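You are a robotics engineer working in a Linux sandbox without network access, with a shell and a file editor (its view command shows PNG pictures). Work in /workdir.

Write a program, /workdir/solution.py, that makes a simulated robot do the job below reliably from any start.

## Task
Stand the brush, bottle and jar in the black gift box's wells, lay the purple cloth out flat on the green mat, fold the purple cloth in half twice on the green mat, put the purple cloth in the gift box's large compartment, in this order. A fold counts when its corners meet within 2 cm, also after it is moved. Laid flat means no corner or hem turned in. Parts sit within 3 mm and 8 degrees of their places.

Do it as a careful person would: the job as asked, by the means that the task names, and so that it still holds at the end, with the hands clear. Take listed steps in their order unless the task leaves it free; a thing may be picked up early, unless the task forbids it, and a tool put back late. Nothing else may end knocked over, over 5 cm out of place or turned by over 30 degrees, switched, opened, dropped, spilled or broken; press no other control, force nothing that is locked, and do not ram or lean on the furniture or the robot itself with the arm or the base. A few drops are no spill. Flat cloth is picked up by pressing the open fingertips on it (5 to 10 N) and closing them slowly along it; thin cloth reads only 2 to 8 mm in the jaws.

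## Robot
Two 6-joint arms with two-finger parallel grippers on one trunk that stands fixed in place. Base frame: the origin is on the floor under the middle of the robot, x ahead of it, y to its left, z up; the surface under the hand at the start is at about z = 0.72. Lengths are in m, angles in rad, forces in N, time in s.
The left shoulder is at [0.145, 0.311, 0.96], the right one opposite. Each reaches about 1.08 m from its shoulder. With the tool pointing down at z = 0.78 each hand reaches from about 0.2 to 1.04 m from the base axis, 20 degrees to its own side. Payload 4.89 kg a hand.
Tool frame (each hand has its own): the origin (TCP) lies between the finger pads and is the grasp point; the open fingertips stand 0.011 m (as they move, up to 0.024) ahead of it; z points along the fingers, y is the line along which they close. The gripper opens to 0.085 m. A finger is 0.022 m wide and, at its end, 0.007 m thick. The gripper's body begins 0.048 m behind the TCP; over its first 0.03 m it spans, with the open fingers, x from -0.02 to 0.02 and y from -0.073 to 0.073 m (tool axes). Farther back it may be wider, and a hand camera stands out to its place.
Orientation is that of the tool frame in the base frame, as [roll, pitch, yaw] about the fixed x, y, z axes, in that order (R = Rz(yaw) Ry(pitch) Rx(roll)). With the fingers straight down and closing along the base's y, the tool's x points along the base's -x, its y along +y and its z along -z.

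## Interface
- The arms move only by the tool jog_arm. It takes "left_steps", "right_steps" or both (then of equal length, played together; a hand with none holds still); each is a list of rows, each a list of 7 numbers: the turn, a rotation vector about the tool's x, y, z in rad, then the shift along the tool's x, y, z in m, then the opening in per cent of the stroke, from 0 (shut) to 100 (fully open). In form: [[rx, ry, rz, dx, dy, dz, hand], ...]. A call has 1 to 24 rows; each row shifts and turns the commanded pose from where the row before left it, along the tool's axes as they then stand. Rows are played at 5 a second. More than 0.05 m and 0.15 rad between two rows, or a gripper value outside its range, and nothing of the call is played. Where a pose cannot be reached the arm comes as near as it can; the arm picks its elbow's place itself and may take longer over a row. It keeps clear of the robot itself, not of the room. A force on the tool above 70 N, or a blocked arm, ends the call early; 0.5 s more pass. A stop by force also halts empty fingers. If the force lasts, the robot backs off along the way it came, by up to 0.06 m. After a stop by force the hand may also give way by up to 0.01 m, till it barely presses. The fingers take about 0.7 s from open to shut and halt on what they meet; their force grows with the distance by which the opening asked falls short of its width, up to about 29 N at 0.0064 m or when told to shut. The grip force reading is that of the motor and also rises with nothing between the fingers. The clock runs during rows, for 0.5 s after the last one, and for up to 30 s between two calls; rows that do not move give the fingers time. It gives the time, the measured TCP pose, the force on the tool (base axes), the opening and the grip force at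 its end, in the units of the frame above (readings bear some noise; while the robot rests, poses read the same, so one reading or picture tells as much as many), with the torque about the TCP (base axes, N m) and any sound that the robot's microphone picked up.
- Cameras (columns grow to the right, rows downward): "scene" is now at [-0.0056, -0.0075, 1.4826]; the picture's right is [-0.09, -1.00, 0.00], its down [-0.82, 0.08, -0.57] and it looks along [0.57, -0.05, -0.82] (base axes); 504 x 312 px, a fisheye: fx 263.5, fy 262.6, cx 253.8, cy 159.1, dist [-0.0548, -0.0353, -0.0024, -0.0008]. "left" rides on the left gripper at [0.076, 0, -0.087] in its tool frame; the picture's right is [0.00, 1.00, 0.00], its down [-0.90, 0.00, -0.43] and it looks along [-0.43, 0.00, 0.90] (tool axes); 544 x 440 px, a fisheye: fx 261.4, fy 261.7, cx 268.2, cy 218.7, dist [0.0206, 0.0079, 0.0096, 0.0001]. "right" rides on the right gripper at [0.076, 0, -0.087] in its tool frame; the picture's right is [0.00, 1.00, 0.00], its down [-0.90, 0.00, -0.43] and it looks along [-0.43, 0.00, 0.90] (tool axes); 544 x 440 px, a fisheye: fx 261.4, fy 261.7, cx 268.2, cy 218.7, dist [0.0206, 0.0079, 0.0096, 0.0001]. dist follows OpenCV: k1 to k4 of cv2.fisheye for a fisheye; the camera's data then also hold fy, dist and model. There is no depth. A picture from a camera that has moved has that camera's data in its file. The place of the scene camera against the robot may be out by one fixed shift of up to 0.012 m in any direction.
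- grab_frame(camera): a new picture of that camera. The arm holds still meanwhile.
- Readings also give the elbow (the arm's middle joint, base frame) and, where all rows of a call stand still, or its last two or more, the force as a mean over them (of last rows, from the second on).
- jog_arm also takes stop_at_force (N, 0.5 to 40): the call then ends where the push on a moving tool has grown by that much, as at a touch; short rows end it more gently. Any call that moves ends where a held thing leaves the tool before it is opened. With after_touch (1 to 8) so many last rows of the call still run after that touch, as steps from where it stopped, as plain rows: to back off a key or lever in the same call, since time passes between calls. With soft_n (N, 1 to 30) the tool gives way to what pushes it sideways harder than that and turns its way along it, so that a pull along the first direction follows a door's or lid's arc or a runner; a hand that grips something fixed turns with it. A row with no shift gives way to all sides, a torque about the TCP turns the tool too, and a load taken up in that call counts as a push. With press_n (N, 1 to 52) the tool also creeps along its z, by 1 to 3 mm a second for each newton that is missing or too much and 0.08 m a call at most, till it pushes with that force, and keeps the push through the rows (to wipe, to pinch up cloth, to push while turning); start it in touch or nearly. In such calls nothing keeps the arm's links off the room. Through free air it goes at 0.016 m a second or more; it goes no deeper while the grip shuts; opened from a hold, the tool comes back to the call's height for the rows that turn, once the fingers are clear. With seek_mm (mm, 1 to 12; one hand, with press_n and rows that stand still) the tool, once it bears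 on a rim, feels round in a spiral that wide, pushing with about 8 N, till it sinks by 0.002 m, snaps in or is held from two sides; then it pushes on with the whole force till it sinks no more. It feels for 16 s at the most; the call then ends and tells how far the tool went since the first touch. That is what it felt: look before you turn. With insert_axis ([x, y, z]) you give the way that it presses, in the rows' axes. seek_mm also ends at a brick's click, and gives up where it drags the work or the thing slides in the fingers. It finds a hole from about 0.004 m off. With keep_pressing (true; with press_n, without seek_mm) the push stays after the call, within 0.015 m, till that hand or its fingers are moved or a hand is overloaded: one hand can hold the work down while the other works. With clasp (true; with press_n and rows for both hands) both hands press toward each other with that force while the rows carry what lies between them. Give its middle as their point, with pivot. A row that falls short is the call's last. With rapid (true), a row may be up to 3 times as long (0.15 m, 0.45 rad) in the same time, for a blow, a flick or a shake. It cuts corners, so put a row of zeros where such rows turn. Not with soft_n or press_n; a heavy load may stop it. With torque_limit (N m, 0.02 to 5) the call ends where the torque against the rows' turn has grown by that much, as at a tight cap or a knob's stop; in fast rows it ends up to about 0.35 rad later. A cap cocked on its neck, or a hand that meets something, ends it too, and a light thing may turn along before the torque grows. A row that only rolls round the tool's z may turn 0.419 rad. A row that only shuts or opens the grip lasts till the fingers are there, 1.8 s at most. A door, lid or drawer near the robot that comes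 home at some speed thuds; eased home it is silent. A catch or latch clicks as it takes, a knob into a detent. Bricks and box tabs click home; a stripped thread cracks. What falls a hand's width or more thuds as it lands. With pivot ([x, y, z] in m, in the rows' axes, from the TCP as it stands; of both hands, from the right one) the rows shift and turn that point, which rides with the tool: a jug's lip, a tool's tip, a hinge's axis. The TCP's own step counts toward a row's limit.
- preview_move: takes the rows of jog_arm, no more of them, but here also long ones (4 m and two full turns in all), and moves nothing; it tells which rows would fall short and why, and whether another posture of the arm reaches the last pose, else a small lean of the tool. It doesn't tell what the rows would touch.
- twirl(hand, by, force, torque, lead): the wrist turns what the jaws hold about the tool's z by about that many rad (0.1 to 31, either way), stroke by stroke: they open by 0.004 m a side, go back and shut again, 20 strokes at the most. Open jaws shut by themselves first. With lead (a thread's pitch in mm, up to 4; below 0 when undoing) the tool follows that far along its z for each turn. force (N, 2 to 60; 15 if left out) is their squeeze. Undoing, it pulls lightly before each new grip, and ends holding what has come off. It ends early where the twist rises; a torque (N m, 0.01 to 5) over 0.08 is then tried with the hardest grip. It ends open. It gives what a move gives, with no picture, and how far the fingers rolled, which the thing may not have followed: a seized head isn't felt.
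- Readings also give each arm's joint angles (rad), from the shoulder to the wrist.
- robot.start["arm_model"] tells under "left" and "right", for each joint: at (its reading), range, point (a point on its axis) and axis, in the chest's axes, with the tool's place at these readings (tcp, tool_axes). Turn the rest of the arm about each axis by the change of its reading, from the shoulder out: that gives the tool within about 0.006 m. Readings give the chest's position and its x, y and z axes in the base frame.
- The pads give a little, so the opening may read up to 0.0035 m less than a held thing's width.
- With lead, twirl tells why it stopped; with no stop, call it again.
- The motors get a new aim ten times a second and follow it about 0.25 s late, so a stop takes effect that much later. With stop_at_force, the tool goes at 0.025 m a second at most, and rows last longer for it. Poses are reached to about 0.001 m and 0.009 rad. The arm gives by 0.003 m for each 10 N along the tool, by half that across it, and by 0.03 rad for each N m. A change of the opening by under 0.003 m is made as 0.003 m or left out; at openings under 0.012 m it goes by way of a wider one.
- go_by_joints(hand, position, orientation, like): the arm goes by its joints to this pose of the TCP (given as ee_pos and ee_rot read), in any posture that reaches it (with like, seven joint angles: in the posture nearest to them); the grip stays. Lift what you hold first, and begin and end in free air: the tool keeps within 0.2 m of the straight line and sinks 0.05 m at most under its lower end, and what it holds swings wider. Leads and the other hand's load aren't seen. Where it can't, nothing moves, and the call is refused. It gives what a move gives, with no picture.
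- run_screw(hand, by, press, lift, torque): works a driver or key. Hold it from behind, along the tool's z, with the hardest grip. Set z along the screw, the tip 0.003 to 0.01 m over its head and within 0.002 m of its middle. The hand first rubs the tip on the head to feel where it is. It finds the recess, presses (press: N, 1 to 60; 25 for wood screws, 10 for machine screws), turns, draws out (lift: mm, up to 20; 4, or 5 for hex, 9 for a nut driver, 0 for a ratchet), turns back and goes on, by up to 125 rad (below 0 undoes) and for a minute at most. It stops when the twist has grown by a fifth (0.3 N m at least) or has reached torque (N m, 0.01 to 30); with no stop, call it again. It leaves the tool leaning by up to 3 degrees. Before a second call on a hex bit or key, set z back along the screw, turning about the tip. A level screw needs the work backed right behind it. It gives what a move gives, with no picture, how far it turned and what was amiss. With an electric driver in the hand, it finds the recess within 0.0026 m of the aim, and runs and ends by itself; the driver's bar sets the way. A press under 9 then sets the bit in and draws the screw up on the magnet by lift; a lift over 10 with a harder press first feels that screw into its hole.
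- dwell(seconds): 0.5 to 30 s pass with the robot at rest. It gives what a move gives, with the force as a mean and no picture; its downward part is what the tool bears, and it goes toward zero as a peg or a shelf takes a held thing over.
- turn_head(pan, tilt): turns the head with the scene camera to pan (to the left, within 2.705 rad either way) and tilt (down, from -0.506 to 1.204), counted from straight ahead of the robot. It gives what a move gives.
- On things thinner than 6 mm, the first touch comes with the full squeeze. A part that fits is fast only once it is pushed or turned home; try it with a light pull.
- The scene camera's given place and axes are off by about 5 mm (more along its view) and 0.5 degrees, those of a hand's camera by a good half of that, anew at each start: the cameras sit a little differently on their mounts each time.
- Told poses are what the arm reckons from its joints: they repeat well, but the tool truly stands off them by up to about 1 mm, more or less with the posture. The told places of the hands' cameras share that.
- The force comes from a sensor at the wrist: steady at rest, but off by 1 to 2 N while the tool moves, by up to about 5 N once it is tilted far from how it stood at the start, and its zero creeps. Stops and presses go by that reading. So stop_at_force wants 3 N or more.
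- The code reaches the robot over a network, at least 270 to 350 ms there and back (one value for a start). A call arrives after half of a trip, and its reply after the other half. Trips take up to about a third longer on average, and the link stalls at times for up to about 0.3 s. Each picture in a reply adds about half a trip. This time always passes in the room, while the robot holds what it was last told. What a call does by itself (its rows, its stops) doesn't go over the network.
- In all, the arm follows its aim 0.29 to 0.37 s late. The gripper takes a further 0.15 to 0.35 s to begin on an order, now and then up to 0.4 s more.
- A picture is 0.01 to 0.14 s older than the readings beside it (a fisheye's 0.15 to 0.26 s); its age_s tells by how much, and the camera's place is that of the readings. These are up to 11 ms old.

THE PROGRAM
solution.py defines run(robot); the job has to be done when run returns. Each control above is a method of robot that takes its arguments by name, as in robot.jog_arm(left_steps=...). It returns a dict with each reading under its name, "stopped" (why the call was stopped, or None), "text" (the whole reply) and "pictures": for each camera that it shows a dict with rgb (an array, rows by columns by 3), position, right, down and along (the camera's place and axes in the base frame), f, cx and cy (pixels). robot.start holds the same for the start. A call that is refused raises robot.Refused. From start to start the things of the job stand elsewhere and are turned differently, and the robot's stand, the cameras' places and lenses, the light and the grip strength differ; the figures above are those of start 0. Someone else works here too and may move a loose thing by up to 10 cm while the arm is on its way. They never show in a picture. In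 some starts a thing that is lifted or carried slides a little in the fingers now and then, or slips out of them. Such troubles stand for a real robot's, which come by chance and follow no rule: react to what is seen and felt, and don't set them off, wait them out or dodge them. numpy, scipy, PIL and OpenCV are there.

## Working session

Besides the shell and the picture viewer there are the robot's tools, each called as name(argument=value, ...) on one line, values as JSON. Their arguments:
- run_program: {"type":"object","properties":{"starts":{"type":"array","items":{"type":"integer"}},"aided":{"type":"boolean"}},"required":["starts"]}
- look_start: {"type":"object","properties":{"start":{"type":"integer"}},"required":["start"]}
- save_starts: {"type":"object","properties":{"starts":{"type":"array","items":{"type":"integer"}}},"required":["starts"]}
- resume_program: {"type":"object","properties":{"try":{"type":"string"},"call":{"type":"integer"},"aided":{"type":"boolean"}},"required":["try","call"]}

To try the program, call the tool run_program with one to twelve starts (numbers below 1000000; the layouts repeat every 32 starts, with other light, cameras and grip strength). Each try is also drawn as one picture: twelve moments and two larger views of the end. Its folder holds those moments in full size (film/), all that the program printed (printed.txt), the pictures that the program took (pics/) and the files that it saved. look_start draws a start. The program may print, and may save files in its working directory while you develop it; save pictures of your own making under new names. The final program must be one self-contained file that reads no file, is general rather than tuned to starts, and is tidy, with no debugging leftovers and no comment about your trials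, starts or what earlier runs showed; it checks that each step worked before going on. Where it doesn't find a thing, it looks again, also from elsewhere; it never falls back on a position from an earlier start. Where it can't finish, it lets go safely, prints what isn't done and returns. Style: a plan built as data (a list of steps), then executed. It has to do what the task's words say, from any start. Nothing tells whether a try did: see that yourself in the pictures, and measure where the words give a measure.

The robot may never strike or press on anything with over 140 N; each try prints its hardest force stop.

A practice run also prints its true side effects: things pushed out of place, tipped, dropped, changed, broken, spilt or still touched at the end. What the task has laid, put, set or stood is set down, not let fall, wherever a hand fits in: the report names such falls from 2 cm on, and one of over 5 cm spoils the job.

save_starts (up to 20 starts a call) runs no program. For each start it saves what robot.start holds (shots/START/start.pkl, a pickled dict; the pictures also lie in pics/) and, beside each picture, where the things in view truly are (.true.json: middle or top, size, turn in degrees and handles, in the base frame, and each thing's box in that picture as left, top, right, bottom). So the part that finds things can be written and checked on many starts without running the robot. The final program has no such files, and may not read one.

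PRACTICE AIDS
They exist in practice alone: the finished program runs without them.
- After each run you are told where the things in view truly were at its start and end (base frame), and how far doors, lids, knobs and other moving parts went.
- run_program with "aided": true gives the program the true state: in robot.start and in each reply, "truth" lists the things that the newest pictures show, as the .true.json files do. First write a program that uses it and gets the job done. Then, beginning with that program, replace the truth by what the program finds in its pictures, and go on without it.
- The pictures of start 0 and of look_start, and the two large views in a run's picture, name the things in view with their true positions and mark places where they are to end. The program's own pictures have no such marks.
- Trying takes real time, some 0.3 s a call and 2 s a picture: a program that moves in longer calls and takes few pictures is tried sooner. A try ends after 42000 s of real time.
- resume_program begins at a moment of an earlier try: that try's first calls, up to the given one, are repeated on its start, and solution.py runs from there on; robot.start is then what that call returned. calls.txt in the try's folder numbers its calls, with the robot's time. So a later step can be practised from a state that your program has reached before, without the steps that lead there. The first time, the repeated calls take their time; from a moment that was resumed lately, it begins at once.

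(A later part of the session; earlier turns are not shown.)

```bash
cd /workdir && cat dev/sheet.py dev/cloth.py
```

```text
# ---------------------------------------------------------------- seeing the cloth

SIDE = 0.287                 # the cloth's edge

Tip = namedtuple("Tip", "place angle inward")


def purpleness(view):
    red, blue, _ = view.tints()
    return np.minimum(red + blue - 0.36, 2 * np.minimum(red + 0.03, blue - 0.15))


class Outline:
    """The cloth's outline from above, anticlockwise in even steps."""

    STEP = 0.002

    def __init__(self, points, cut_off):
        closed = np.vstack([points, points[:1]])
        run = np.append(0, np.cumsum(np.linalg.norm(np.diff(closed, axis=0), axis=1)))
        self.points = np.stack([np.interp(np.arange(0, run[-1], self.STEP), run, column) for column in closed.T], 1)
        shape = (self.points * 1000).astype(np.float32)
        if cv2.contourArea(shape, oriented=True) < 0:
            self.points = self.points[::-1]
        moments = cv2.moments(shape)
        self.share = moments["m00"] * 1e-6 / SIDE ** 2
        self.centre = np.array([moments["m10"], moments["m01"]]) / moments["m00"] / 1000
        self.cut_off = cut_off
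        self.corners = self._fitted_corners()
        self.sides = np.linalg.norm(np.roll(self.corners, -1, 0) - self.corners, axis=1)
        self.middle = self.corners.mean(0)
        self.outward = np.array([unit(corner - self.middle) for corner in self.corners])
        self.points_out = self.points[(self.points @ self.outward.T).argmax(0)]
        self.gaps = ((self.corners - self.points_out) * self.outward).sum(1)

    def _fitted_corners(self):
        """Where straight lines through the middle parts of the four sides meet."""
        rough, lines = rectangle_round(self.points), []
        for start, end in zip(rough, np.roll(rough, -1, 0)):
            way, span = unit(end - start), length(end - start)
            along, inward = (self.points - start) @ way, (self.points - start) @ leftward(way)
            on_side = (np.abs(along / span - 0.5) < 0.36) & (inward < 0.03)
            if on_side.sum() < 12:
                return rough
            slope, offset = np.polyfit(along[on_side], inward[on_side], 1)
            normal = leftward(way) - np.clip(slope, -0.3, 0.3) * way
            lines.append((normal, normal @ start + offset))
        return np.array([np.linalg.solve([a[0], b[0]], [a[1], b[1]]) for a, b in zip(lines[-1:] + lines, lines)])

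    def halving(self, way):
        """The middles of the two sides that `way` crosses, the second further that way."""
        middles = (self.corners + np.roll(self.corners, 1, 0)) / 2
        index = np.argmax([unit(each - self.middle) @ way for each in middles])
        return middles[index - 2], middles[index]

    def flaw(self):
        """By how much the outline falls short of the open cloth's: at a corner, along a hem or by being askew."""
        hems = np.linalg.norm(self.points_out - np.roll(self.points_out, 1, 0), axis=1)
        diagonals = np.linalg.norm(self.corners[:2] - self.corners[2:], axis=1)
        return max(self.gaps.max(), SIDE - 0.003 - hems.min(), np.ptp(diagonals) / 2 - 0.005)

    def beside(self, tip, toward, distance):
        """The edge so far from a tip toward another place, and the way along it."""
        index = np.linalg.norm(self.points - tip, axis=1).argmin()
        steps = np.array([distance - 0.02, distance, distance + 0.02]) / self.STEP
        before, edge, after = min((self.points[(index + (side * steps).astype(int)) % len(self.points)] for side in (1, -1)),
                                  key=lambda points: length(points[2] - toward))
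        return edge, unit(after - before)

    def depth(self, points):
        """How far inside the outline each point lies."""
        shape = (self.points * 1000).astype(np.float32)
        return np.array([cv2.pointPolygonTest(shape, tuple(point * 1000), True) for point in points]) / 1000

    def bends(self):
        """Every point of the outline, with the angle that it makes there."""
        ahead, behind = (np.arctan2(*(np.roll(self.points, shift, 0) - self.points).T[::-1]) for shift in (-12, 12))
        angles = (behind - ahead) % (2 * np.pi)
        return list(map(Tip, self.points, angles, heading(ahead + angles / 2).T))

    def tips(self, bluntest=2.4):
        """The places where the outline comes to a point."""
        bends = self.bends()
        angles = np.array([bend.angle for bend in bends])
        sharpest = ndimage.minimum_filter1d(angles, 18, mode="wrap")
        return [bends[i] for i in np.flatnonzero((angles == sharpest) & (angles < max(bluntest, angles.min() + 0.01)))]

    def shoulders(self, grip):
        """Where cloth that trails from `grip` stands out most to either side of its tail, the wider side first."""
        rays = self.points - grip
        reach = np.linalg.norm(rays, axis=1)
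        spread = (reach > 0.65 * reach.max()) * np.arctan2(rays @ leftward(rays[reach.argmax()]), rays @ rays[reach.argmax()])
        return [self.bends()[i] for i in sorted((spread.argmax(), spread.argmin()), key=lambda i: -abs(spread[i]))]

    def hems(self):
        """Pairs of tips that may be the two ends of one hem, each with how much speaks against that."""
        found = []
        for first, second in itertools.permutations(self.tips(2.5), 2):
            way, span = unit(second.place - first.place), length(second.place - first.place)
            if not 0.72 * SIDE < span < 1.08 * SIDE or leftward(way) @ (self.centre - first.place) < 0:
                continue
            bulge = np.abs(self.depth(np.linspace(first.place, second.place, 12))).max()
            inward = [unit(leftward(way) + way), unit(leftward(way) - way)]
            skew = sum(abs(wrap(bearing(tip.inward) - bearing(ideal))) + 0.5 * abs(tip.angle - 1.65)
                       for tip, ideal in zip((first, second), inward))
            ends = [Tip(tip.place, tip.angle, unit(tip.inward + ideal)) for tip, ideal in zip((first, second), inward)]
            found.append((skew + 25 * bulge + 30 * max(0.0, 0.96 * SIDE - span), ends))
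        return found


def cloth_outline(views, near, half=0.4, cell=0.0015, z=TABLE + 0.002):
    """The outline that all the views agree on, or None where they show no cloth."""
    chart = Chart(near, half, cell, z)
    score = np.min([np.where(view.shows(chart.points), view.sample(purpleness(view), chart.points), np.inf) for view in views], 0)
    unseen = np.isinf(score)
    mask = ndimage.binary_opening(ndimage.binary_closing((score > 0) & ~unseen, iterations=2))
    for points, area in chart.patches(mask)[:1]:
        if area > 0.003:
            columns, rows = chart.cells(points).round().astype(int).T
            cut_off = ndimage.binary_dilation(unseen, iterations=3, border_value=1)[rows, columns].any()
            return Outline(ndimage.gaussian_filter1d(points, 1.0, axis=0, mode="wrap"), bool(cut_off))
    return None

# ---------------------------------------------------------------- laying the cloth out flat

class Spreader:
    """Works the cloth from a heap to lying flat on the mat.

    The corner that trails when the cloth is drawn over the table comes to lie free; taken with the next
    corner along its hem, it lets the cloth hang open.
    """

    def __init__(self, hands):
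        self.hands, self.room, self.arms = hands, hands.room, hands.arms
        self.drawn = None        # the way the cloth was last drawn over the table

    def mat_spot(self):
        """Where on the mat the cloth's middle is to lie: clear of the box, and handy for both arms."""
        room, obstacles, lane = self.room, self.room.obstacles(), np.array([np.sign(self.room.middle) * 0.07, 0.0])

        def cost(offset):
            centre = room.spot(*offset)
            lean = max(length(self.hands.lean_for(hand, centre + 0.125 * (room.out + side * room.left), 0.006))
                       for hand, side in zip(HANDS, (1, -1)))
            cramp = max(self.arms.cramp(hand, pose(centre + 0.125 * (side * room.left - room.out), TABLE + 0.03)) for hand, side in zip(HANDS, (1, -1)))
            margins = np.append(MAT / 2 - np.abs(offset) - SIDE / 2, free_from(obstacles, room.spot(*offset + lane), room.out, np.abs(lane) + SIDE / 2) - 0.015)
            return 1.5 * lean ** 2 + 3 * max(cramp, 0) + 12 * np.maximum(0.03 - margins, 0).sum() + length(centre - room.HANDY * room.out)
        return room.spot(*min(itertools.product(np.linspace(-0.055, 0.055, 9), np.linspace(-0.06, 0.06, 13)), key=cost))

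    def work_spot(self):
        """The middle of a free stretch of table, handy for both arms."""
        room, obstacles = self.room, self.room.obstacles()

        def cost(offset):
            centre = room.spot(*offset)
            nearest = centre[0] - 0.165 * abs(room.out[0]) - 0.15 * abs(room.left[0])
            strain = max(self.arms.stretch(hand, pose(centre + 0.15 * room.out, TABLE + 0.03)) for hand in HANDS)
            cramp = max(self.arms.cramp(hand, pose(centre - 0.16 * room.out, TABLE + 0.03)) for hand in HANDS)
            return 2.5 * max(cramp + 0.03, 0) + 30 * max(0.035 - free_from(obstacles, centre, room.out, (0.19, 0.22)), 0) + 15 * max(0.33 - nearest, 0) \
                + 3 * max(strain + 0.02, 0) + length(centre - (0.5, 0.0))
        outs = np.sign(room.middle) * np.linspace(0.0, 0.36, 25)
        return room.spot(*min(itertools.product(outs, np.linspace(-0.2, 0.2, 21)), key=cost))

    def turn_abreast(self, left, right):
        """The turn that brings hands at these two places side by side."""
        return wrap(bearing(self.room.left) - bearing(left[:2] - right[:2]))

    def beside(self, xy, span, turn=0.0):
        return {hand: xy + side * span / 2 * heading(bearing(self.room.left) + turn) for hand, side in zip(HANDS, (1, -1))}

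    def abreast(self, xy, span, height, turns):
        """Both hands side by side over xy."""
        return self.hands.legs(self.beside(xy, span), turns, self.room.out, [(0.0, height)])[0]

    def stretch(self, xy, height):
        """Lift the cloth with both hands and draw it just taut; returns the hands' distance and how they are turned."""
        arms, hands = self.arms, self.hands
        left, right = map(hands.fingertips, HANDS)
        turn, span, legs = self.turn_abreast(left, right), max(length(left - right) - 0.005, 0.11), []
        for share in np.linspace(0, 1, 2 + int(abs(turn) / 0.6)):
            turns = {hand: np.append(arms.pose(hand)[3] + share * turn, arms.pose(hand)[4:] * (1 - share ** 2)) for hand in HANDS}
            ends = self.beside((left + right)[:2] / 2, span, (share - 1) * turn)
            legs += hands.legs(ends, turns, self.room.out, [(0.0, 0.1 + 0.05 * share)])
        hands.carry(legs + [self.abreast(xy, span, height, turns)])
        free = OTHER[self.room.box_hand]
        hands.carry([{free: self.abreast(xy, min(span + 0.3, 0.86 - span), height, turns)[free]}], step=0.006, stop_at_force=3.5)
        taut = length(hands.fingertips("left") - hands.fingertips("right"))
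        DBG.log("     span", round(span, 3), round(taut, 3)); DBG.held("taut", arms, HANDS, self.room.out)  # dbg
        return taut, turns

    def set_down(self, finish, span, turns, lead, run):
        """Draw the stretched cloth out up to `finish`, and smooth out the corners that were held."""
        hands, ends = self.hands, self.beside(finish, span)
        inwards = {hand: -unit(lead + side * self.room.left) for hand, side in zip(HANDS, (1, -1))}
        back = {hand: ends[hand] + 0.012 * inwards[hand] for hand in HANDS}
        hands.draw_out(hands.legs(ends, turns, lead, trailing(0.25, run) + [(0.025, 0.045), (0.0, 0.032)])
                       + hands.legs(back, turns, lead, [(0.0, 0.01)], opening=0.06))
        hands.unpinch(inwards, 0.06, 0.6)
        self.drawn = lead

    def spread(self, lead):
        """Stretch the cloth between both hands, shake it and draw it out on the free table."""
        hands, middle = self.hands, self.work_spot()
        hands.seen_at = middle + 0.03 * lead
        span, turns = self.stretch(middle, 0.38)
        hands.carry([self.abreast(middle, span - 0.01, 0.38, turns)])
        hands.shake(HANDS)
        self.set_down(middle + 0.15 * lead, span - 0.008, turns, lead, 0.05)

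    def lay_on_mat(self, lead):
        """Stretch the cloth by the corners of a hem and draw it out on the mat, that hem ahead."""
        self.hands.seen_at = self.mat_spot()
        finish = self.hands.seen_at + lead * (SIDE / 2 - 0.04)
        span, turns = self.stretch(finish - lead * 0.33, 0.33)
        self.set_down(finish, span - 0.006, turns, lead, 0.12)

    def iron(self, outline):
        """Stroke outward the corner that is drawn in most; with the other corner of the near or far hem, if that can be done."""
        hands, worst = self.hands, outline.gaps.argmax()
        partner = max(((worst + 1) % 4, worst - 1), key=lambda i: abs((outline.corners[i] - outline.corners[worst]) @ self.room.left))
        strokes = [pinch_at(outline.corners[i], -outline.outward[i], -0.001, 0.07) for i in (worst, partner)]
        for count in (2, 1):
            share = hands.easiest(strokes[:count])
            cost, poses = hands.best_poses(share)
            if poses and (cost < 1.8 or count == 1):
                DBG.log("     iron", count, worst, round(cost, 2))  # dbg
                hands.approach({hand: shifted(q, share[hand].inward * 0.029, 0.006) for hand, q in poses.items()}, dict.fromkeys(poses, 0.012))
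                hands.unpinch({hand: stroke.inward for hand, stroke in share.items()}, 0.07, 0.5)
                return True
        return False

    def slide(self, outline):
        """Press on the open cloth near both sides, and draw it to its place on the mat; False if that cannot be done."""
        room, hands, arms, goal = self.room, self.hands, self.arms, self.mat_spot()
        (right, left), (near, far) = outline.halving(room.left), outline.halving(room.out)
        ahead, turn = 0.38 * unit(goal - outline.middle) @ room.out, self.turn_abreast(left, right)
        starts = {hand: outline.middle + 0.8 * (side - outline.middle) + ahead * (far - near) for hand, side in zip(HANDS, (left, right))}
        ends = {hand: goal + turned(UP * turn)[:2, :2] @ (start - outline.middle) * 1.01 for hand, start in starts.items()}
        yaws = {hand: arms.azimuth(hand, (starts[hand] + ends[hand]) / 2) for hand in HANDS}
        first, last = ({hand: hands.reaching(hand, places[hand], 0.001, yaws[hand] + by) for hand in HANDS}
                       for places, by in ((starts, 0.0), (ends, turn)))
        if abs(turn) > 0.4 or free_from(room.obstacles(), (goal + outline.middle) / 2, room.out, (SIDE / 2, SIDE / 2)) < 0.01 \
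                or max(hands.awkward(first), hands.awkward(last)) > 1.5:
            return False
        DBG.log("     slide", goal - outline.middle, round(turn, 2), hands.awkward(first), hands.awkward(last))  # dbg
        hands.approach(first, dict.fromkeys(HANDS, 0.012), outline)
        hands.touch_down(HANDS, 3)
        hands.seen_at = goal
        arms.play({hand: [(arms.pose(hand), 0.012)] * 3 for hand in HANDS}, press_n=4)
        arms.move({hand: [shifted(last[hand], z=arms.place(hand)[2] - first[hand][2])] for hand in HANDS}, step=0.015, press_n=4)
        arms.move({hand: [shifted(arms.pose(hand), z=0.05)] for hand in HANDS})
        return True

    def trail(self, hand):
        """Let the cloth hang from one hand and draw it out on the free table, away from the box."""
        room, arms, hands, middle = self.room, self.arms, self.hands, self.work_spot()
        middle += room.to_box * max(0.0, -0.12 - (middle - room.mat) @ room.to_box)
        yaw, hands.seen_at = arms.pose(hand)[3], middle - 0.05 * room.to_box

        def at(ahead, height):
            return {hand: hands.reaching(hand, middle - room.to_box * ahead, height, yaw)}
        room.bring({}, staying=[hand])
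        hands.carry([{hand: arms.raised(hand, TABLE + 0.4)}, at(-0.05, 0.47)])
        hands.shake([hand])
        last = [at(0.13, 0.09), at(0.16, 0.016)] if hand == room.box_hand else [at(0.19, 0.04), at(0.26, 0.016)]
        hands.carry([at(-0.19, 0.39), at(-0.06, 0.28)] + last)

    def take_any(self, hands, pinches):
        """Make the first of the pinches that one of these hands can get at."""
        shares = [{hand: pinch} for hand in hands for pinch in pinches]
        self.hands.pinch(next((share for share in shares if self.hands.best_poses(share)[1]), shares[0]))

    def edge_pinch(self, outline, tip, toward):
        """A pinch along the very edge beside a tip, which takes only the outermost of several layers."""
        edge, way = outline.beside(tip.place, toward, 0.037)
        inward = max(leftward(way), -leftward(way), key=lambda side: outline.depth([edge + 0.01 * side])[0])
        return Pinch(edge + 0.004 * inward, way, 0.04, 0.0, 0.2)

    def take_up(self, outline, by_edge):
        """Take a heap with one hand, at a tip or by the edge beside one."""
        room = self.room
        tips = sorted(outline.tips(), key=lambda tip: 0.05 * abs(tip.angle - 1.4) - length(tip.place - outline.centre)
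                      + room.dice.uniform(0, 0.03) * by_edge)
        DBG.state("heap", room, outline, marks=[tips[0].place])  # dbg
        self.take_any([OTHER[room.box_hand], room.box_hand],
                      [self.edge_pinch(outline, tip, outline.centre + room.dice.normal(size=2)) if by_edge
                       else pinch_at(tip.place, tip.inward, 0.007, 0.048) for tip in tips])

    def open_out(self, hand):
        """Trail the cloth from the hand that holds it, take its far end with the other, and spread it."""
        hands = self.hands
        self.trail(hand)
        if hand == self.room.box_hand:
            return
        grip = hands.fingertips(hand)[:2]
        outline = hands.watch(OTHER[hand], grip + 0.3 * self.room.to_box, 0.28)
        if outline is None:
            raise Trouble("the purple cloth does not trail from the hand")
        tips = sorted(outline.tips(2.6), key=lambda tip: -length(tip.place - grip))
        pinches = [pinch_at(tip.place, tip.inward, 0.007, 0.048) for tip in tips]
        if length(tips[0].place - grip) > SIDE + 0.005:
            pinches[:0] = [self.edge_pinch(outline, tip, grip) if V["edge"] else pinch_at(tip.place, tip.inward, 0.003, 0.04) for tip in outline.shoulders(grip)]
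        DBG.state("kite", self.room, outline, marks=[pinches[0].place]); DBG.log("     kite length", round(length(tips[0].place - grip), 3))  # dbg
        self.take_any([OTHER[hand]], pinches)
        self.spread(self.room.out)

    def best_hem(self, outline, idle):
        """The pinches at the ends of the likeliest hem, their turn, the way to lead and the doubt; or None.

        The longer no headway has been made, the more the choice is left to chance.
        """
        room, best = self.room, (3.0, None)
        for doubt, ends in sorted(outline.hems(), key=lambda each: each[0])[:5]:
            behind = [0.0 if self.drawn is None else (outline.centre - end.place) @ self.drawn for end in ends]
            cost = doubt + 1.0 - (8 * max(behind) if self.drawn is not None and outline.share < 0.93 else 4 * outline.share - 2)
            cost += room.dice.uniform(-0.3, 0.3) * idle
            pinches = [pinch_at(end.place, end.inward, *((0.013, 0.044) if outline.share > 0.8 else (0.009, 0.04))) for end in ends]
            if outline.share < 0.58 and max(behind) > 0.05:
                apex = np.argmax(behind)
                pinches[apex] = self.edge_pinch(outline, ends[apex], ends[1 - apex].place)
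                cost -= 8 * (abs(unit(ends[0].place - ends[1].place) @ self.drawn) - 0.7).clip(-0.1, 0.1)
            for lead, (left, right) in ((room.out, pinches[::-1]), (-room.out, pinches)):
                turn, held = self.turn_abreast(left.place, right.place), dict(left=left, right=right)
                if abs(turn) < 1.9 and cost < best[0]:
                    total = cost + 0.3 * (self.hands.best_poses(held, turn)[0] + abs(turn) + (not self.ends_on_mat(lead)))
                    if total < best[0]:
                        best = (total, (held, turn, lead, doubt))
        DBG.log("     best hem", round(best[0], 2), "idle", idle, best[1] and (round(best[1][1], 2), best[1][2], round(best[1][3], 2)))  # dbg
        return best[1]

    def ends_on_mat(self, lead):
        """Whether there is table enough before the mat to draw the cloth onto it that way."""
        return self.room.middle * (lead @ self.room.out) < 0

    def put_down(self):
        """Lower whatever the hands still hold of the cloth to the table, and let go."""
        arms, hands = self.arms, self.hands
        for _ in range(3):
            with contextlib.suppress(Trouble):
                high = [hand for hand in hands.holding() if arms.place(hand)[2] > TABLE + 0.07]
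                if high:
                    arms.move({hand: [hands.reaching(hand, hands.fingertips(hand)[:2], 0.03, arms.pose(hand)[3])] for hand in high})
                shut = [hand for hand in HANDS if arms.grip[hand] == 0]
                if shut:
                    hands.let_go(shut)
                return

    def lay_flat(self, attempt):
        arms, hands = self.arms, self.hands
        self.drawn, widest, idle, takes, touches, leeway = None, 0.0, 0, 0, 0, 0.005
        for _ in range(36):
            if DBG.now() > V["cap"]: raise SystemExit  # dbg
            try:
                if len(hands.holding()) == 1 and arms.place(hands.holding()[0])[2] > TABLE + 0.12:
                    arms.set_grips({OTHER[hands.holding()[0]]: STROKE})
                    self.open_out(hands.holding()[0])
                self.put_down()
                outline = hands.find()
                if outline.share > 0.93 and outline.flaw() < 0.027:
                    DBG.state("rough", self.room, outline, 0.18)  # dbg
                    placed = self.room.within_mat(outline.points) > 0.006
                    if placed and outline.flaw() < leeway:
                        return
                    touches, leeway = touches + 1, min(leeway + 0.0013 * placed, 0.011)
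                    if touches <= 5 and (self.iron if placed else self.slide)(outline):
                        continue
                idle = 0 if outline.share > min(widest + 0.04, 0.93) else idle + 1
                widest, touches = max(widest, outline.share), 0
                hem = self.best_hem(outline, idle) if idle < 1 + (outline.share > 0.56) + 3 * (outline.share > 0.7) and outline.share > 0.3 else None
                if hem is None:
                    self.take_up(outline, by_edge=takes % 2 == 1)
                    widest, takes = 0.0, takes + 1
                    self.open_out(hands.holding()[0])
                    continue
                pinches, turn, lead, doubt = hem
                DBG.state("hem", self.room, outline, marks=[each.place for each in pinches.values()])  # dbg
                hands.pinch(pinches, turn=turn)
                self.drawn = None
                (self.lay_on_mat if doubt < 1.0 and outline.share > 0.55 and self.ends_on_mat(lead) else self.spread)(lead)
            except Trouble as trouble:
                DBG.log("TROUBLE", trouble)  # dbg
                if isinstance(trouble, Stuck):
                    self.put_down()
                    self.room.park()
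        raise Trouble("the purple cloth does not come flat")
```

```bash
cd /workdir && sed -n 150,220p dev/pinch.py; cat dev/plan.py dev/e15.py dev/dbg.py
```

```text
        view, chart = self.arms.look(hand), Chart(xy, 0.07, 0.005, TABLE + 0.003)
        depth = outline.depth(chart.points[..., :2].reshape(-1, 2)).reshape(chart.size, -1)
        telling = view.shows(chart.points) & (np.abs(depth) > 0.007)
        wrong = ((view.sample(purpleness(view), chart.points) > 0) != (depth > 0))[telling]
        wrong.sum() > 3 and DBG.log("     still there", wrong.sum(), telling.sum())  # dbg
        return wrong.sum() <= 0.05 * telling.sum() + 3

    def approach(self, poses, openings, outline=None):
        """Bring the fingertips to just above their places; given an outline, see that the cloth has not been moved."""
        self.room.bring({hand: shifted(q, z=0.07) for hand, q in poses.items()}, STROKE, staying=self.holding())
        if outline and not all(self.still_there(hand, outline, q[:2]) for hand, q in poses.items()):
            raise Trouble("the purple cloth has been moved")
        self.arms.move({hand: [shifted(q, z=0.035), shifted(q, z=0.016)] for hand, q in poses.items()}, openings, rest=2)

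    def touch_down(self, hands, force=4):
        """Lower the hands till one of them bears."""
        self.arms.move({hand: [shifted(self.arms.pose(hand), z=-0.035)] for hand in hands}, step=0.008, stop_at_force=force)

    def stroking(self, hand, inward, gaps, shift):
        """Rows that set the fingers to these gaps along the table, and move the hand inward by `shift` of each change."""
        q, line = self.arms.pose(hand), unit(self.arms.frame(hand).axes[:2, 1])
        line *= np.sign(line @ inward)
        return [(shifted(q, line * shift * (gaps[0] - gap), fingertip(gap) - fingertip(gaps[0])), gap) for gap in gaps]

    def close_fingers(self, pinches, by, rise=0.0, **options):
        """Close the fingers along the cloth till they are nearer `by` so much than they were set down, or shut."""
        spans = {hand: (min(self.arms.opening(hand), pinch.opening), max(pinch.opening - by, 0.0)) for hand, pinch in pinches.items()}
        count = max(int(np.ceil(np.ptp(span) / 0.0055)) for span in spans.values())
        shares = np.concatenate([np.zeros(2 if rise else 4), np.linspace(0, 1, count + 1), np.ones(3)])
        rows = {hand: self.stroking(hand, pinch.inward, np.interp(shares, (0, 1), spans[hand]), pinch.shift / pinch.opening)
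                for hand, pinch in pinches.items()}
        return self.arms.play({hand: [(shifted(q, z=rise), gap) for q, gap in rows[hand]] for hand in rows}, **options)

    def nip(self, pinches, press, gather):
        """Press the open fingertips on the cloth, close them along it and lift; returns the hands that missed.

        Having pushed `gather` of the cloth up into a ridge, the fingers ease off, so that they take no more.
        """
        arms = self.arms
        self.touch_down(pinches)
        if gather and self.close_fingers(pinches, gather, press_n=press):
            self.close_fingers(pinches, gather, press_n=press)
        DBG.log("     press", gather, [(hand, arms.readings[hand + "_force"], round(float(self.fingertips(hand)[2] - TABLE), 4), arms.opening(hand)) for hand in pinches])  # dbg
        if gather < STROKE:
            self.close_fingers(pinches, STROKE, 0.002)
            DBG.log("     shut", [(hand, arms.readings[hand + "_force"], round(float(self.fingertips(hand)[2] - TABLE), 4), arms.opening(hand)) for hand in pinches])  # dbg
        with contextlib.suppress(Slip):
            arms.move({hand: [shifted(arms.pose(hand), z=0.015)] for hand in pinches}, step=0.008, rest=1)
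        DBG.log("     nip", [(hand, arms.pose(hand)[3:].round(2).tolist(), arms.opening(hand), arms.squeeze(hand)) for hand in pinches])  # dbg
        return [hand for hand in pinches if not self.holds(hand)]

    def pinch(self, pinches, outline=None, turn=0.0, press=7, gather=STROKE):
        """Take hold of the cloth. With an outline, that is done exactly there; else a hand that misses has a wider try."""
        arms, poses = self.arms, self.best_poses(pinches, turn)[1]
        if poses is None:
            raise Trouble("there is no room to pinch the purple cloth")
        self.approach(poses, {hand: pinches[hand].opening for hand in poses}, outline)
        missed = self.nip(pinches, press, gather)
        if missed and outline is None:
            wider = {hand: pinches[hand]._replace(opening=pinches[hand].opening + 0.012, shift=pinches[hand].shift * 1.25) for hand in missed}
            arms.set_grips({hand: wider[hand].opening for hand in missed})
            arms.move({hand: [shifted(poses[hand], pinch.shift / 4 * pinch.inward, 0.016)] for hand, pinch in wider.items()}, rest=1)
            missed = self.nip(wider, press + 2, gather)
        elif missed:
            self.unpinch({hand: pinch.inward for hand, pinch in pinches.items()}, 0.055, 0.0)
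        if missed:
            raise Trouble("the fingers missed the purple cloth")

    def carry(self, legs, **options):
        """Take the hands through legs of {hand: pose}, and see that they still hold the cloth."""
        self.arms.move({hand: [leg[hand] for leg in legs] for hand in legs[0]}, **options)

# ---------------------------------------------------------------- the plan

# `action` is told how often it has just failed. `put_down` frees the hands after a failure.
Step = namedtuple("Step", "aim action tries put_down")

LAY_OUT = "lay the purple cloth out flat on the green mat"


def make_plan(room):
    fitter, hands = Fitter(room), Pincher(room)
    spreader, folder = Spreader(hands), Folder(hands)
    DBG.folder = folder  # dbg
    return [
        Step("find the green mat and the gift box", room.survey, 4, fitter.put_down),
        Step("calibrate the hands' cameras", room.calibrate, 4, fitter.put_down),
        *(Step(f"stand the {part.name} in its well", functools.partial(fitter.stand, part), 7, fitter.put_down) for part in PARTS),
        Step(LAY_OUT, spreader.lay_flat, 2, spreader.put_down),
        Step("fold the purple cloth in half", folder.fold_once, 4, spreader.put_down),
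        Step("fold the purple cloth in half again", folder.fold_again, 4, spreader.put_down),
        Step("put the purple cloth in the large compartment", folder.stow, 4, spreader.put_down),
        Step("see that the parts still stand in their wells", fitter.review, 4, fitter.put_down),
    ]


def carry_out(plan, room):
    """Take the steps in order, going back to laying the cloth out when it is spoilt; returns the aims that were not reached."""
    aims, index, attempt, setbacks = [step.aim for step in plan], 0, 0, 0
    while index < len(plan):
        step = plan[index]
        try:
            DBG.log("STEP", step.aim, attempt, "real", round(time.time() - DBG.t0))  # dbg
            if step.aim == LAY_OUT: V["cap"] = min(V["cap"], DBG.now() + V["budget"])  # dbg
            step.action(attempt)
            index, attempt = index + 1, 0
        except Trouble as trouble:
            print(f"{step.aim}: {trouble}")
            DBG.log("TROUBLE", trouble)  # dbg
            with contextlib.suppress(Trouble):
                step.put_down()
            if isinstance(trouble, Stuck):
                room.park()
            attempt += 1
            if isinstance(trouble, Spoilt) and setbacks < 6:
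                index, attempt, setbacks = aims.index(LAY_OUT), 0, setbacks + 1
            elif isinstance(trouble, Spoilt) or attempt == step.tries:
                break
    return aims[index:]


def run(robot):
    room = Workplace(robot)
    DBG.arms = room.arms; DBG.note(robot.start)  # dbg
    undone = carry_out(make_plan(room), room)
    room.park()
    print("Not done: " + "; ".join(undone) if undone else "Done.")

ORDER = [1, 2, 3, 4, 7, 10, 13, 16, 18, 19, 25, 31]
K = ORDER.index(START % 32) if START % 32 in ORDER else 0


def variant(k):
    return dict(budget=560, cap=1e9, edge=k % 2, sweep=[0.045, 0.045, 0.02][k // 2 % 3],
                fold1=[(0.048, 7, 0.031), (0.04, 7, STROKE)][k // 3 % 2],
                fold2=[(0.048, 10, 0.029), (0.04, 10, STROKE), (0.043, 10, 0.029)][k % 3],
                stow=["free", "pressed", "free", "pressed", "ridge"][k % 5])


V = variant(K)


def probe(F, xy, way):
    hands, arms, hand = F.hands, F.arms, F.hand
    yaw = arms.unwound(hand, pose(xy, TABLE, bearing(way) + np.pi / 2), np.pi)[3]
    q = hands.reaching(hand, xy, 0.035, yaw, opening=0.005)
    if length(arms.place(hand) - q[:3]) > 0.09:
        F.room.bring({hand: shifted(q, z=0.06)}, 0.005)
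    arms.move({hand: [arms.raised(hand, q[2]), q]}, {hand: 0.005}, rest=1)
    hands.touch_down([hand], 3)
    z0 = hands.fingertips(hand)[2]
    arms.play({hand: [(arms.pose(hand), 0.005)] * 6}, press_n=5)
    DBG.log('     probe', ((xy - F.outline.middle) @ np.c_[F.folds[1], leftward(F.folds[1])] * 1000).round(), 'z', round((z0 - TABLE) * 1000, 1), round((hands.fingertips(hand)[2] - TABLE) * 1000, 1), arms.readings[hand + '_force'], 'lean', q[4:].round(2))
    arms.move({hand: [shifted(arms.pose(hand), z=0.025)]})


def afterwards(F):
    hands, arms, hand, room = F.hands, F.arms, F.hand, F.room
    z = room.box(COMPARTMENT)[2]
    hems, edge = F.outline.halving(F.folds[1]); spine = unit(edge - hems)
    stroke = Pinch(hems + 0.066 * spine, spine, 0.08)
    cost, poses = hands.best_poses({hand: stroke})
    DBG.log('smooth', cost)
    if poses:
        hands.approach({hand: shifted(poses[hand], spine * 0.034, 0.012)}, {hand: 0.012})
        hands.unpinch({hand: spine}, 0.08, 0.5)
        F.look_folded(z)
    o = F.outline; i = (o.outward @ sum(F.folds)).argmin(); way = -o.outward[i]
    for d in (0.07, 0.026, 0.016):
        probe(F, o.corners[i] + d * way, way)
    F.look_folded(z)
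    DBG.closeup("probed", hands, F.outline.middle - 0.04 * sum(F.folds), 0.125)


_run = run


def run(robot):
    DBG.log(V)
    try:
        _run(robot)
        if hasattr(DBG.folder, 'hand'):
            afterwards(DBG.folder)
    except (Trouble, SystemExit) as t:
        DBG.log('END', t)
    except Exception:
        DBG.log(traceback.format_exc()); print('crash')
    DBG.log('real', time.time() - DBG.t0)

import time, os, pickle, traceback
class _Dbg:
    def __init__(self):
        self.f = open('log.txt', 'w'); self.n = 0; self.arms = None; self.truth = {}; self.t0 = time.time(); self.views = 0
        os.makedirs('d', exist_ok=True)
    def now(self):
        return self.arms.readings['t'] if self.arms else 0
    def log(self, *a):
        with np.printoptions(precision=4, suppress=True, linewidth=200):
            print('%6.1f' % self.now(), *a, file=self.f, flush=True)
    def note(self, r):
        for t in r.get('truth') or []:
            self.truth[t['name']] = t
    def saw(self, arms, cam, view):
        self.arms = arms; self.note(arms.readings); self.views += 1
        view.id = self.views; view.cam = cam; self.last = view
        pickle.dump(dict(view={k: v for k, v in view.__dict__.items()}, truth=dict(self.truth), readings={k: v for k, v in arms.readings.items() if k not in ('pictures', 'truth', 'text', 'arm_model')}), open('d/v%03d.pkl' % self.views, 'wb'))
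    def corners(self):
        t = self.truth.get('purple cloth')
        return None if t is None else np.array(t['own_corners'])
    def cloth(self, tag):
        t = self.truth.get('purple cloth')
        if t:
            c = np.array(t['own_corners'])
            self.log(tag, 'TRUE open', t['lies_open'], 'top', t['top_z'], 'sides', np.linalg.norm(c - np.roll(c, -1, 0), axis=1).round(3), t['own_corners'], {k: v for k, v in t.items() if k not in ('name','centre','corners','own_corners','lies_open','top_z','box')})
    def pic(self, tag, view, centre, half=0.27, marks=(), outline=None, z=0.722, size=360):
        ch = Chart(centre, half, 2 * half / size, z)
        im = view.sample(view.rgb, ch.points).copy()
        P = lambda p: tuple(int(round(x)) for x in ch.cells(p[:2]))
        if outline is not None:
            for p in outline[::3]: cv2.circle(im, P(p), 0, (255, 255, 255), -1)
        c = self.corners()
        if c is not None:
            for p in c: cv2.circle(im, P(p), 4, (255, 255, 0), 1)
        for p in marks: cv2.drawMarker(im, P(p), (255, 0, 0), cv2.MARKER_CROSS, 9, 1)
        im = np.ascontiguousarray(im.transpose(1, 0, 2)[::-1, ::-1])
        self.save(tag, im)
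    def save(self, tag, im):
        self.n += 1
        cv2.imwrite('d/%03d_%s.png' % (self.n, tag), im[..., ::-1])
    NAMES = {'brush': 'velvet brush', 'bottle': 'cleaner bottle', 'jar': 'stylus gel jar'}
    def box(self, box, share):
        t = self.truth.get('black gift box')
        self.log('box', round(share, 2), t and ((box.place - t['centre'] + UP * 0.015) * 1000).round(1), t and round(np.degrees(wrap(bearing(box.axes[:, 0]) - np.radians(t['yaw']))), 1), 'tilt', round(np.degrees(box.tilt()), 1))
    def part(self, tag, part, frame, overlap):
        t = self.truth.get(self.NAMES[part.name])
        self.log(tag, part.name, round(overlap, 2), frame and t and ((frame(UP * part.height / 2) - t['centre']) * 1000).round(1), frame and round(np.degrees(frame.tilt())), t and t['tilt'])
    def inhand(self, tag, fitter, part, hand, held):
        v = fitter.arms.look(hand); t = self.truth.get(self.NAMES[part.name]); tool = fitter.arms.frame(hand)
        want = tool * held.inverse(); f, o = part_closely(part, [v], want, (3, 1.5, 0.8)); m = UP * part.height / 2
        self.log('  inhand', tag, 'v', v.id, 'true', t and ((t['centre'] - want(m)) @ tool.axes * 1000).round(1), t and t['tilt'], 'seen', ((f(m) - want(m)) @ tool.axes * 1000).round(1), round(o, 2), 'open', fitter.arms.opening(hand))
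        self.save(tag + part.name, v.rgb[100:380, 130:410])
    def seat(self, part):
        t, b = self.truth.get(self.NAMES[part.name]), self.truth.get('black gift box')
        if t and b:
            self.log('  TRUE seat', part.name, ((np.array(t['centre']) - b['centre'] + UP * (0.015 - part.height / 2)) @ turned(UP * np.radians(b['yaw'])) * 1000).round(1), 'tilt', t['tilt'], 'box', b['centre'], b['yaw'])
    def state(self, tag, room, outline=None, half=0.22, marks=()):
        """true corners in the table's frame (out, to_box, height), mm"""
        t = self.truth.get('purple cloth')
        if t:
            c = np.array(t['own_corners']); r = np.c_[(c[:, :2] - room.mat) @ room.out, (c[:, :2] - room.mat) @ room.to_box, c[:, 2] - TABLE]
            self.log(tag, 'v', self.views, 'open', t['lies_open'], 'top', round((t['top_z'] - TABLE) * 1000), 'sides', (np.linalg.norm(c - np.roll(c, -1, 0), axis=1) * 1000).round().astype(int), 'dg', (np.linalg.norm(c[:2] - c[2:], axis=1) * 1000).round().astype(int), (r * 1000).round().astype(int).tolist())
        if outline is not None:
            self.log('     seen', round(outline.share, 2), (outline.sides * 1000).round().astype(int), 'gaps', (outline.gaps * 1000).round().astype(int), 'flaw', round(outline.flaw() * 1000, 1))
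            self.pic(tag, self.last, outline.centre, half, marks, None)
    def held(self, tag, arms, hands, way, pic=False):
        """true corners against the fingertips (along way, leftward, up), mm"""
        self.truth.pop('purple cloth', None); v = arms.look(hands[0])
        if self.corners() is None: arms.look('scene')
        c = self.corners()
        if c is None: return
        for h in hands:
            d = c - arms.frame(h)(UP * 0.024); near = np.argsort(np.linalg.norm(d, axis=1))[:2 if len(hands) == 2 else 4]
            self.log('    ', tag, h, 'opening', arms.opening(h), (np.c_[d[near, :2] @ way, d[near, :2] @ leftward(way), d[near, 2]] * 1000).round().astype(int).tolist())
        if pic: self.save(tag, v.rgb[60:400, 100:440])
    def rel(self, tag, arms, hands, way, pic=False):
        """all true corners against the middle of the fingertips (along way, leftward, up), mm"""
        self.truth.pop('purple cloth', None); v = arms.look(hands[0])
        if self.corners() is None: arms.look('scene')
        c = self.corners()
        if c is None: return
        d = c - np.mean([arms.frame(h)(UP * 0.024) for h in hands], 0)
        self.log('    ', tag, 'v', v.id, [arms.opening(h) for h in hands], (np.c_[d[:, :2] @ way, d[:, :2] @ leftward(way), d[:, 2]] * 1000).round().astype(int).tolist())
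        if pic: self.save(tag, v.rgb[20:420, 40:504])
    first = 0.0; packet = False
    def closeup(self, tag, hands, xy, height):
        hands.watch(hands.room.handiest(xy), xy, height, (-1.3, 1.3)); self.log('     closeup', tag, 'v', self.views)
    def folded(self, times, way):
        c = self.corners()
        if c is None: return 0.0
        R = np.c_[way, leftward(way)]
        if times == 1:
            pairs = min(([(0, 1), (3, 2)], [(0, 3), (1, 2)]), key=lambda ps: sum(length(c[a] - c[b]) for a, b in ps))
            self.log('FOLDED1', [(round(length(c[a] - c[b]) * 1000), (np.append((c[a] - c[b])[:2] @ R, (c[a] - c[b])[2]) * 1000).round().astype(int).tolist()) for a, b in pairs])
            return max(length(c[a] - c[b]) for a, b in pairs)
        else:
            self.log('FOLDED2', round(np.linalg.norm(c[:, None] - c, axis=2).max() * 1000), (np.c_[(c - c.mean(0))[:, :2] @ R, c[:, 2] - TABLE] * 1000).round().astype(int).tolist())
DBG = _Dbg()
START = int(os.getcwd().split('start')[-1]) if 'start' in os.getcwd() else 0
```

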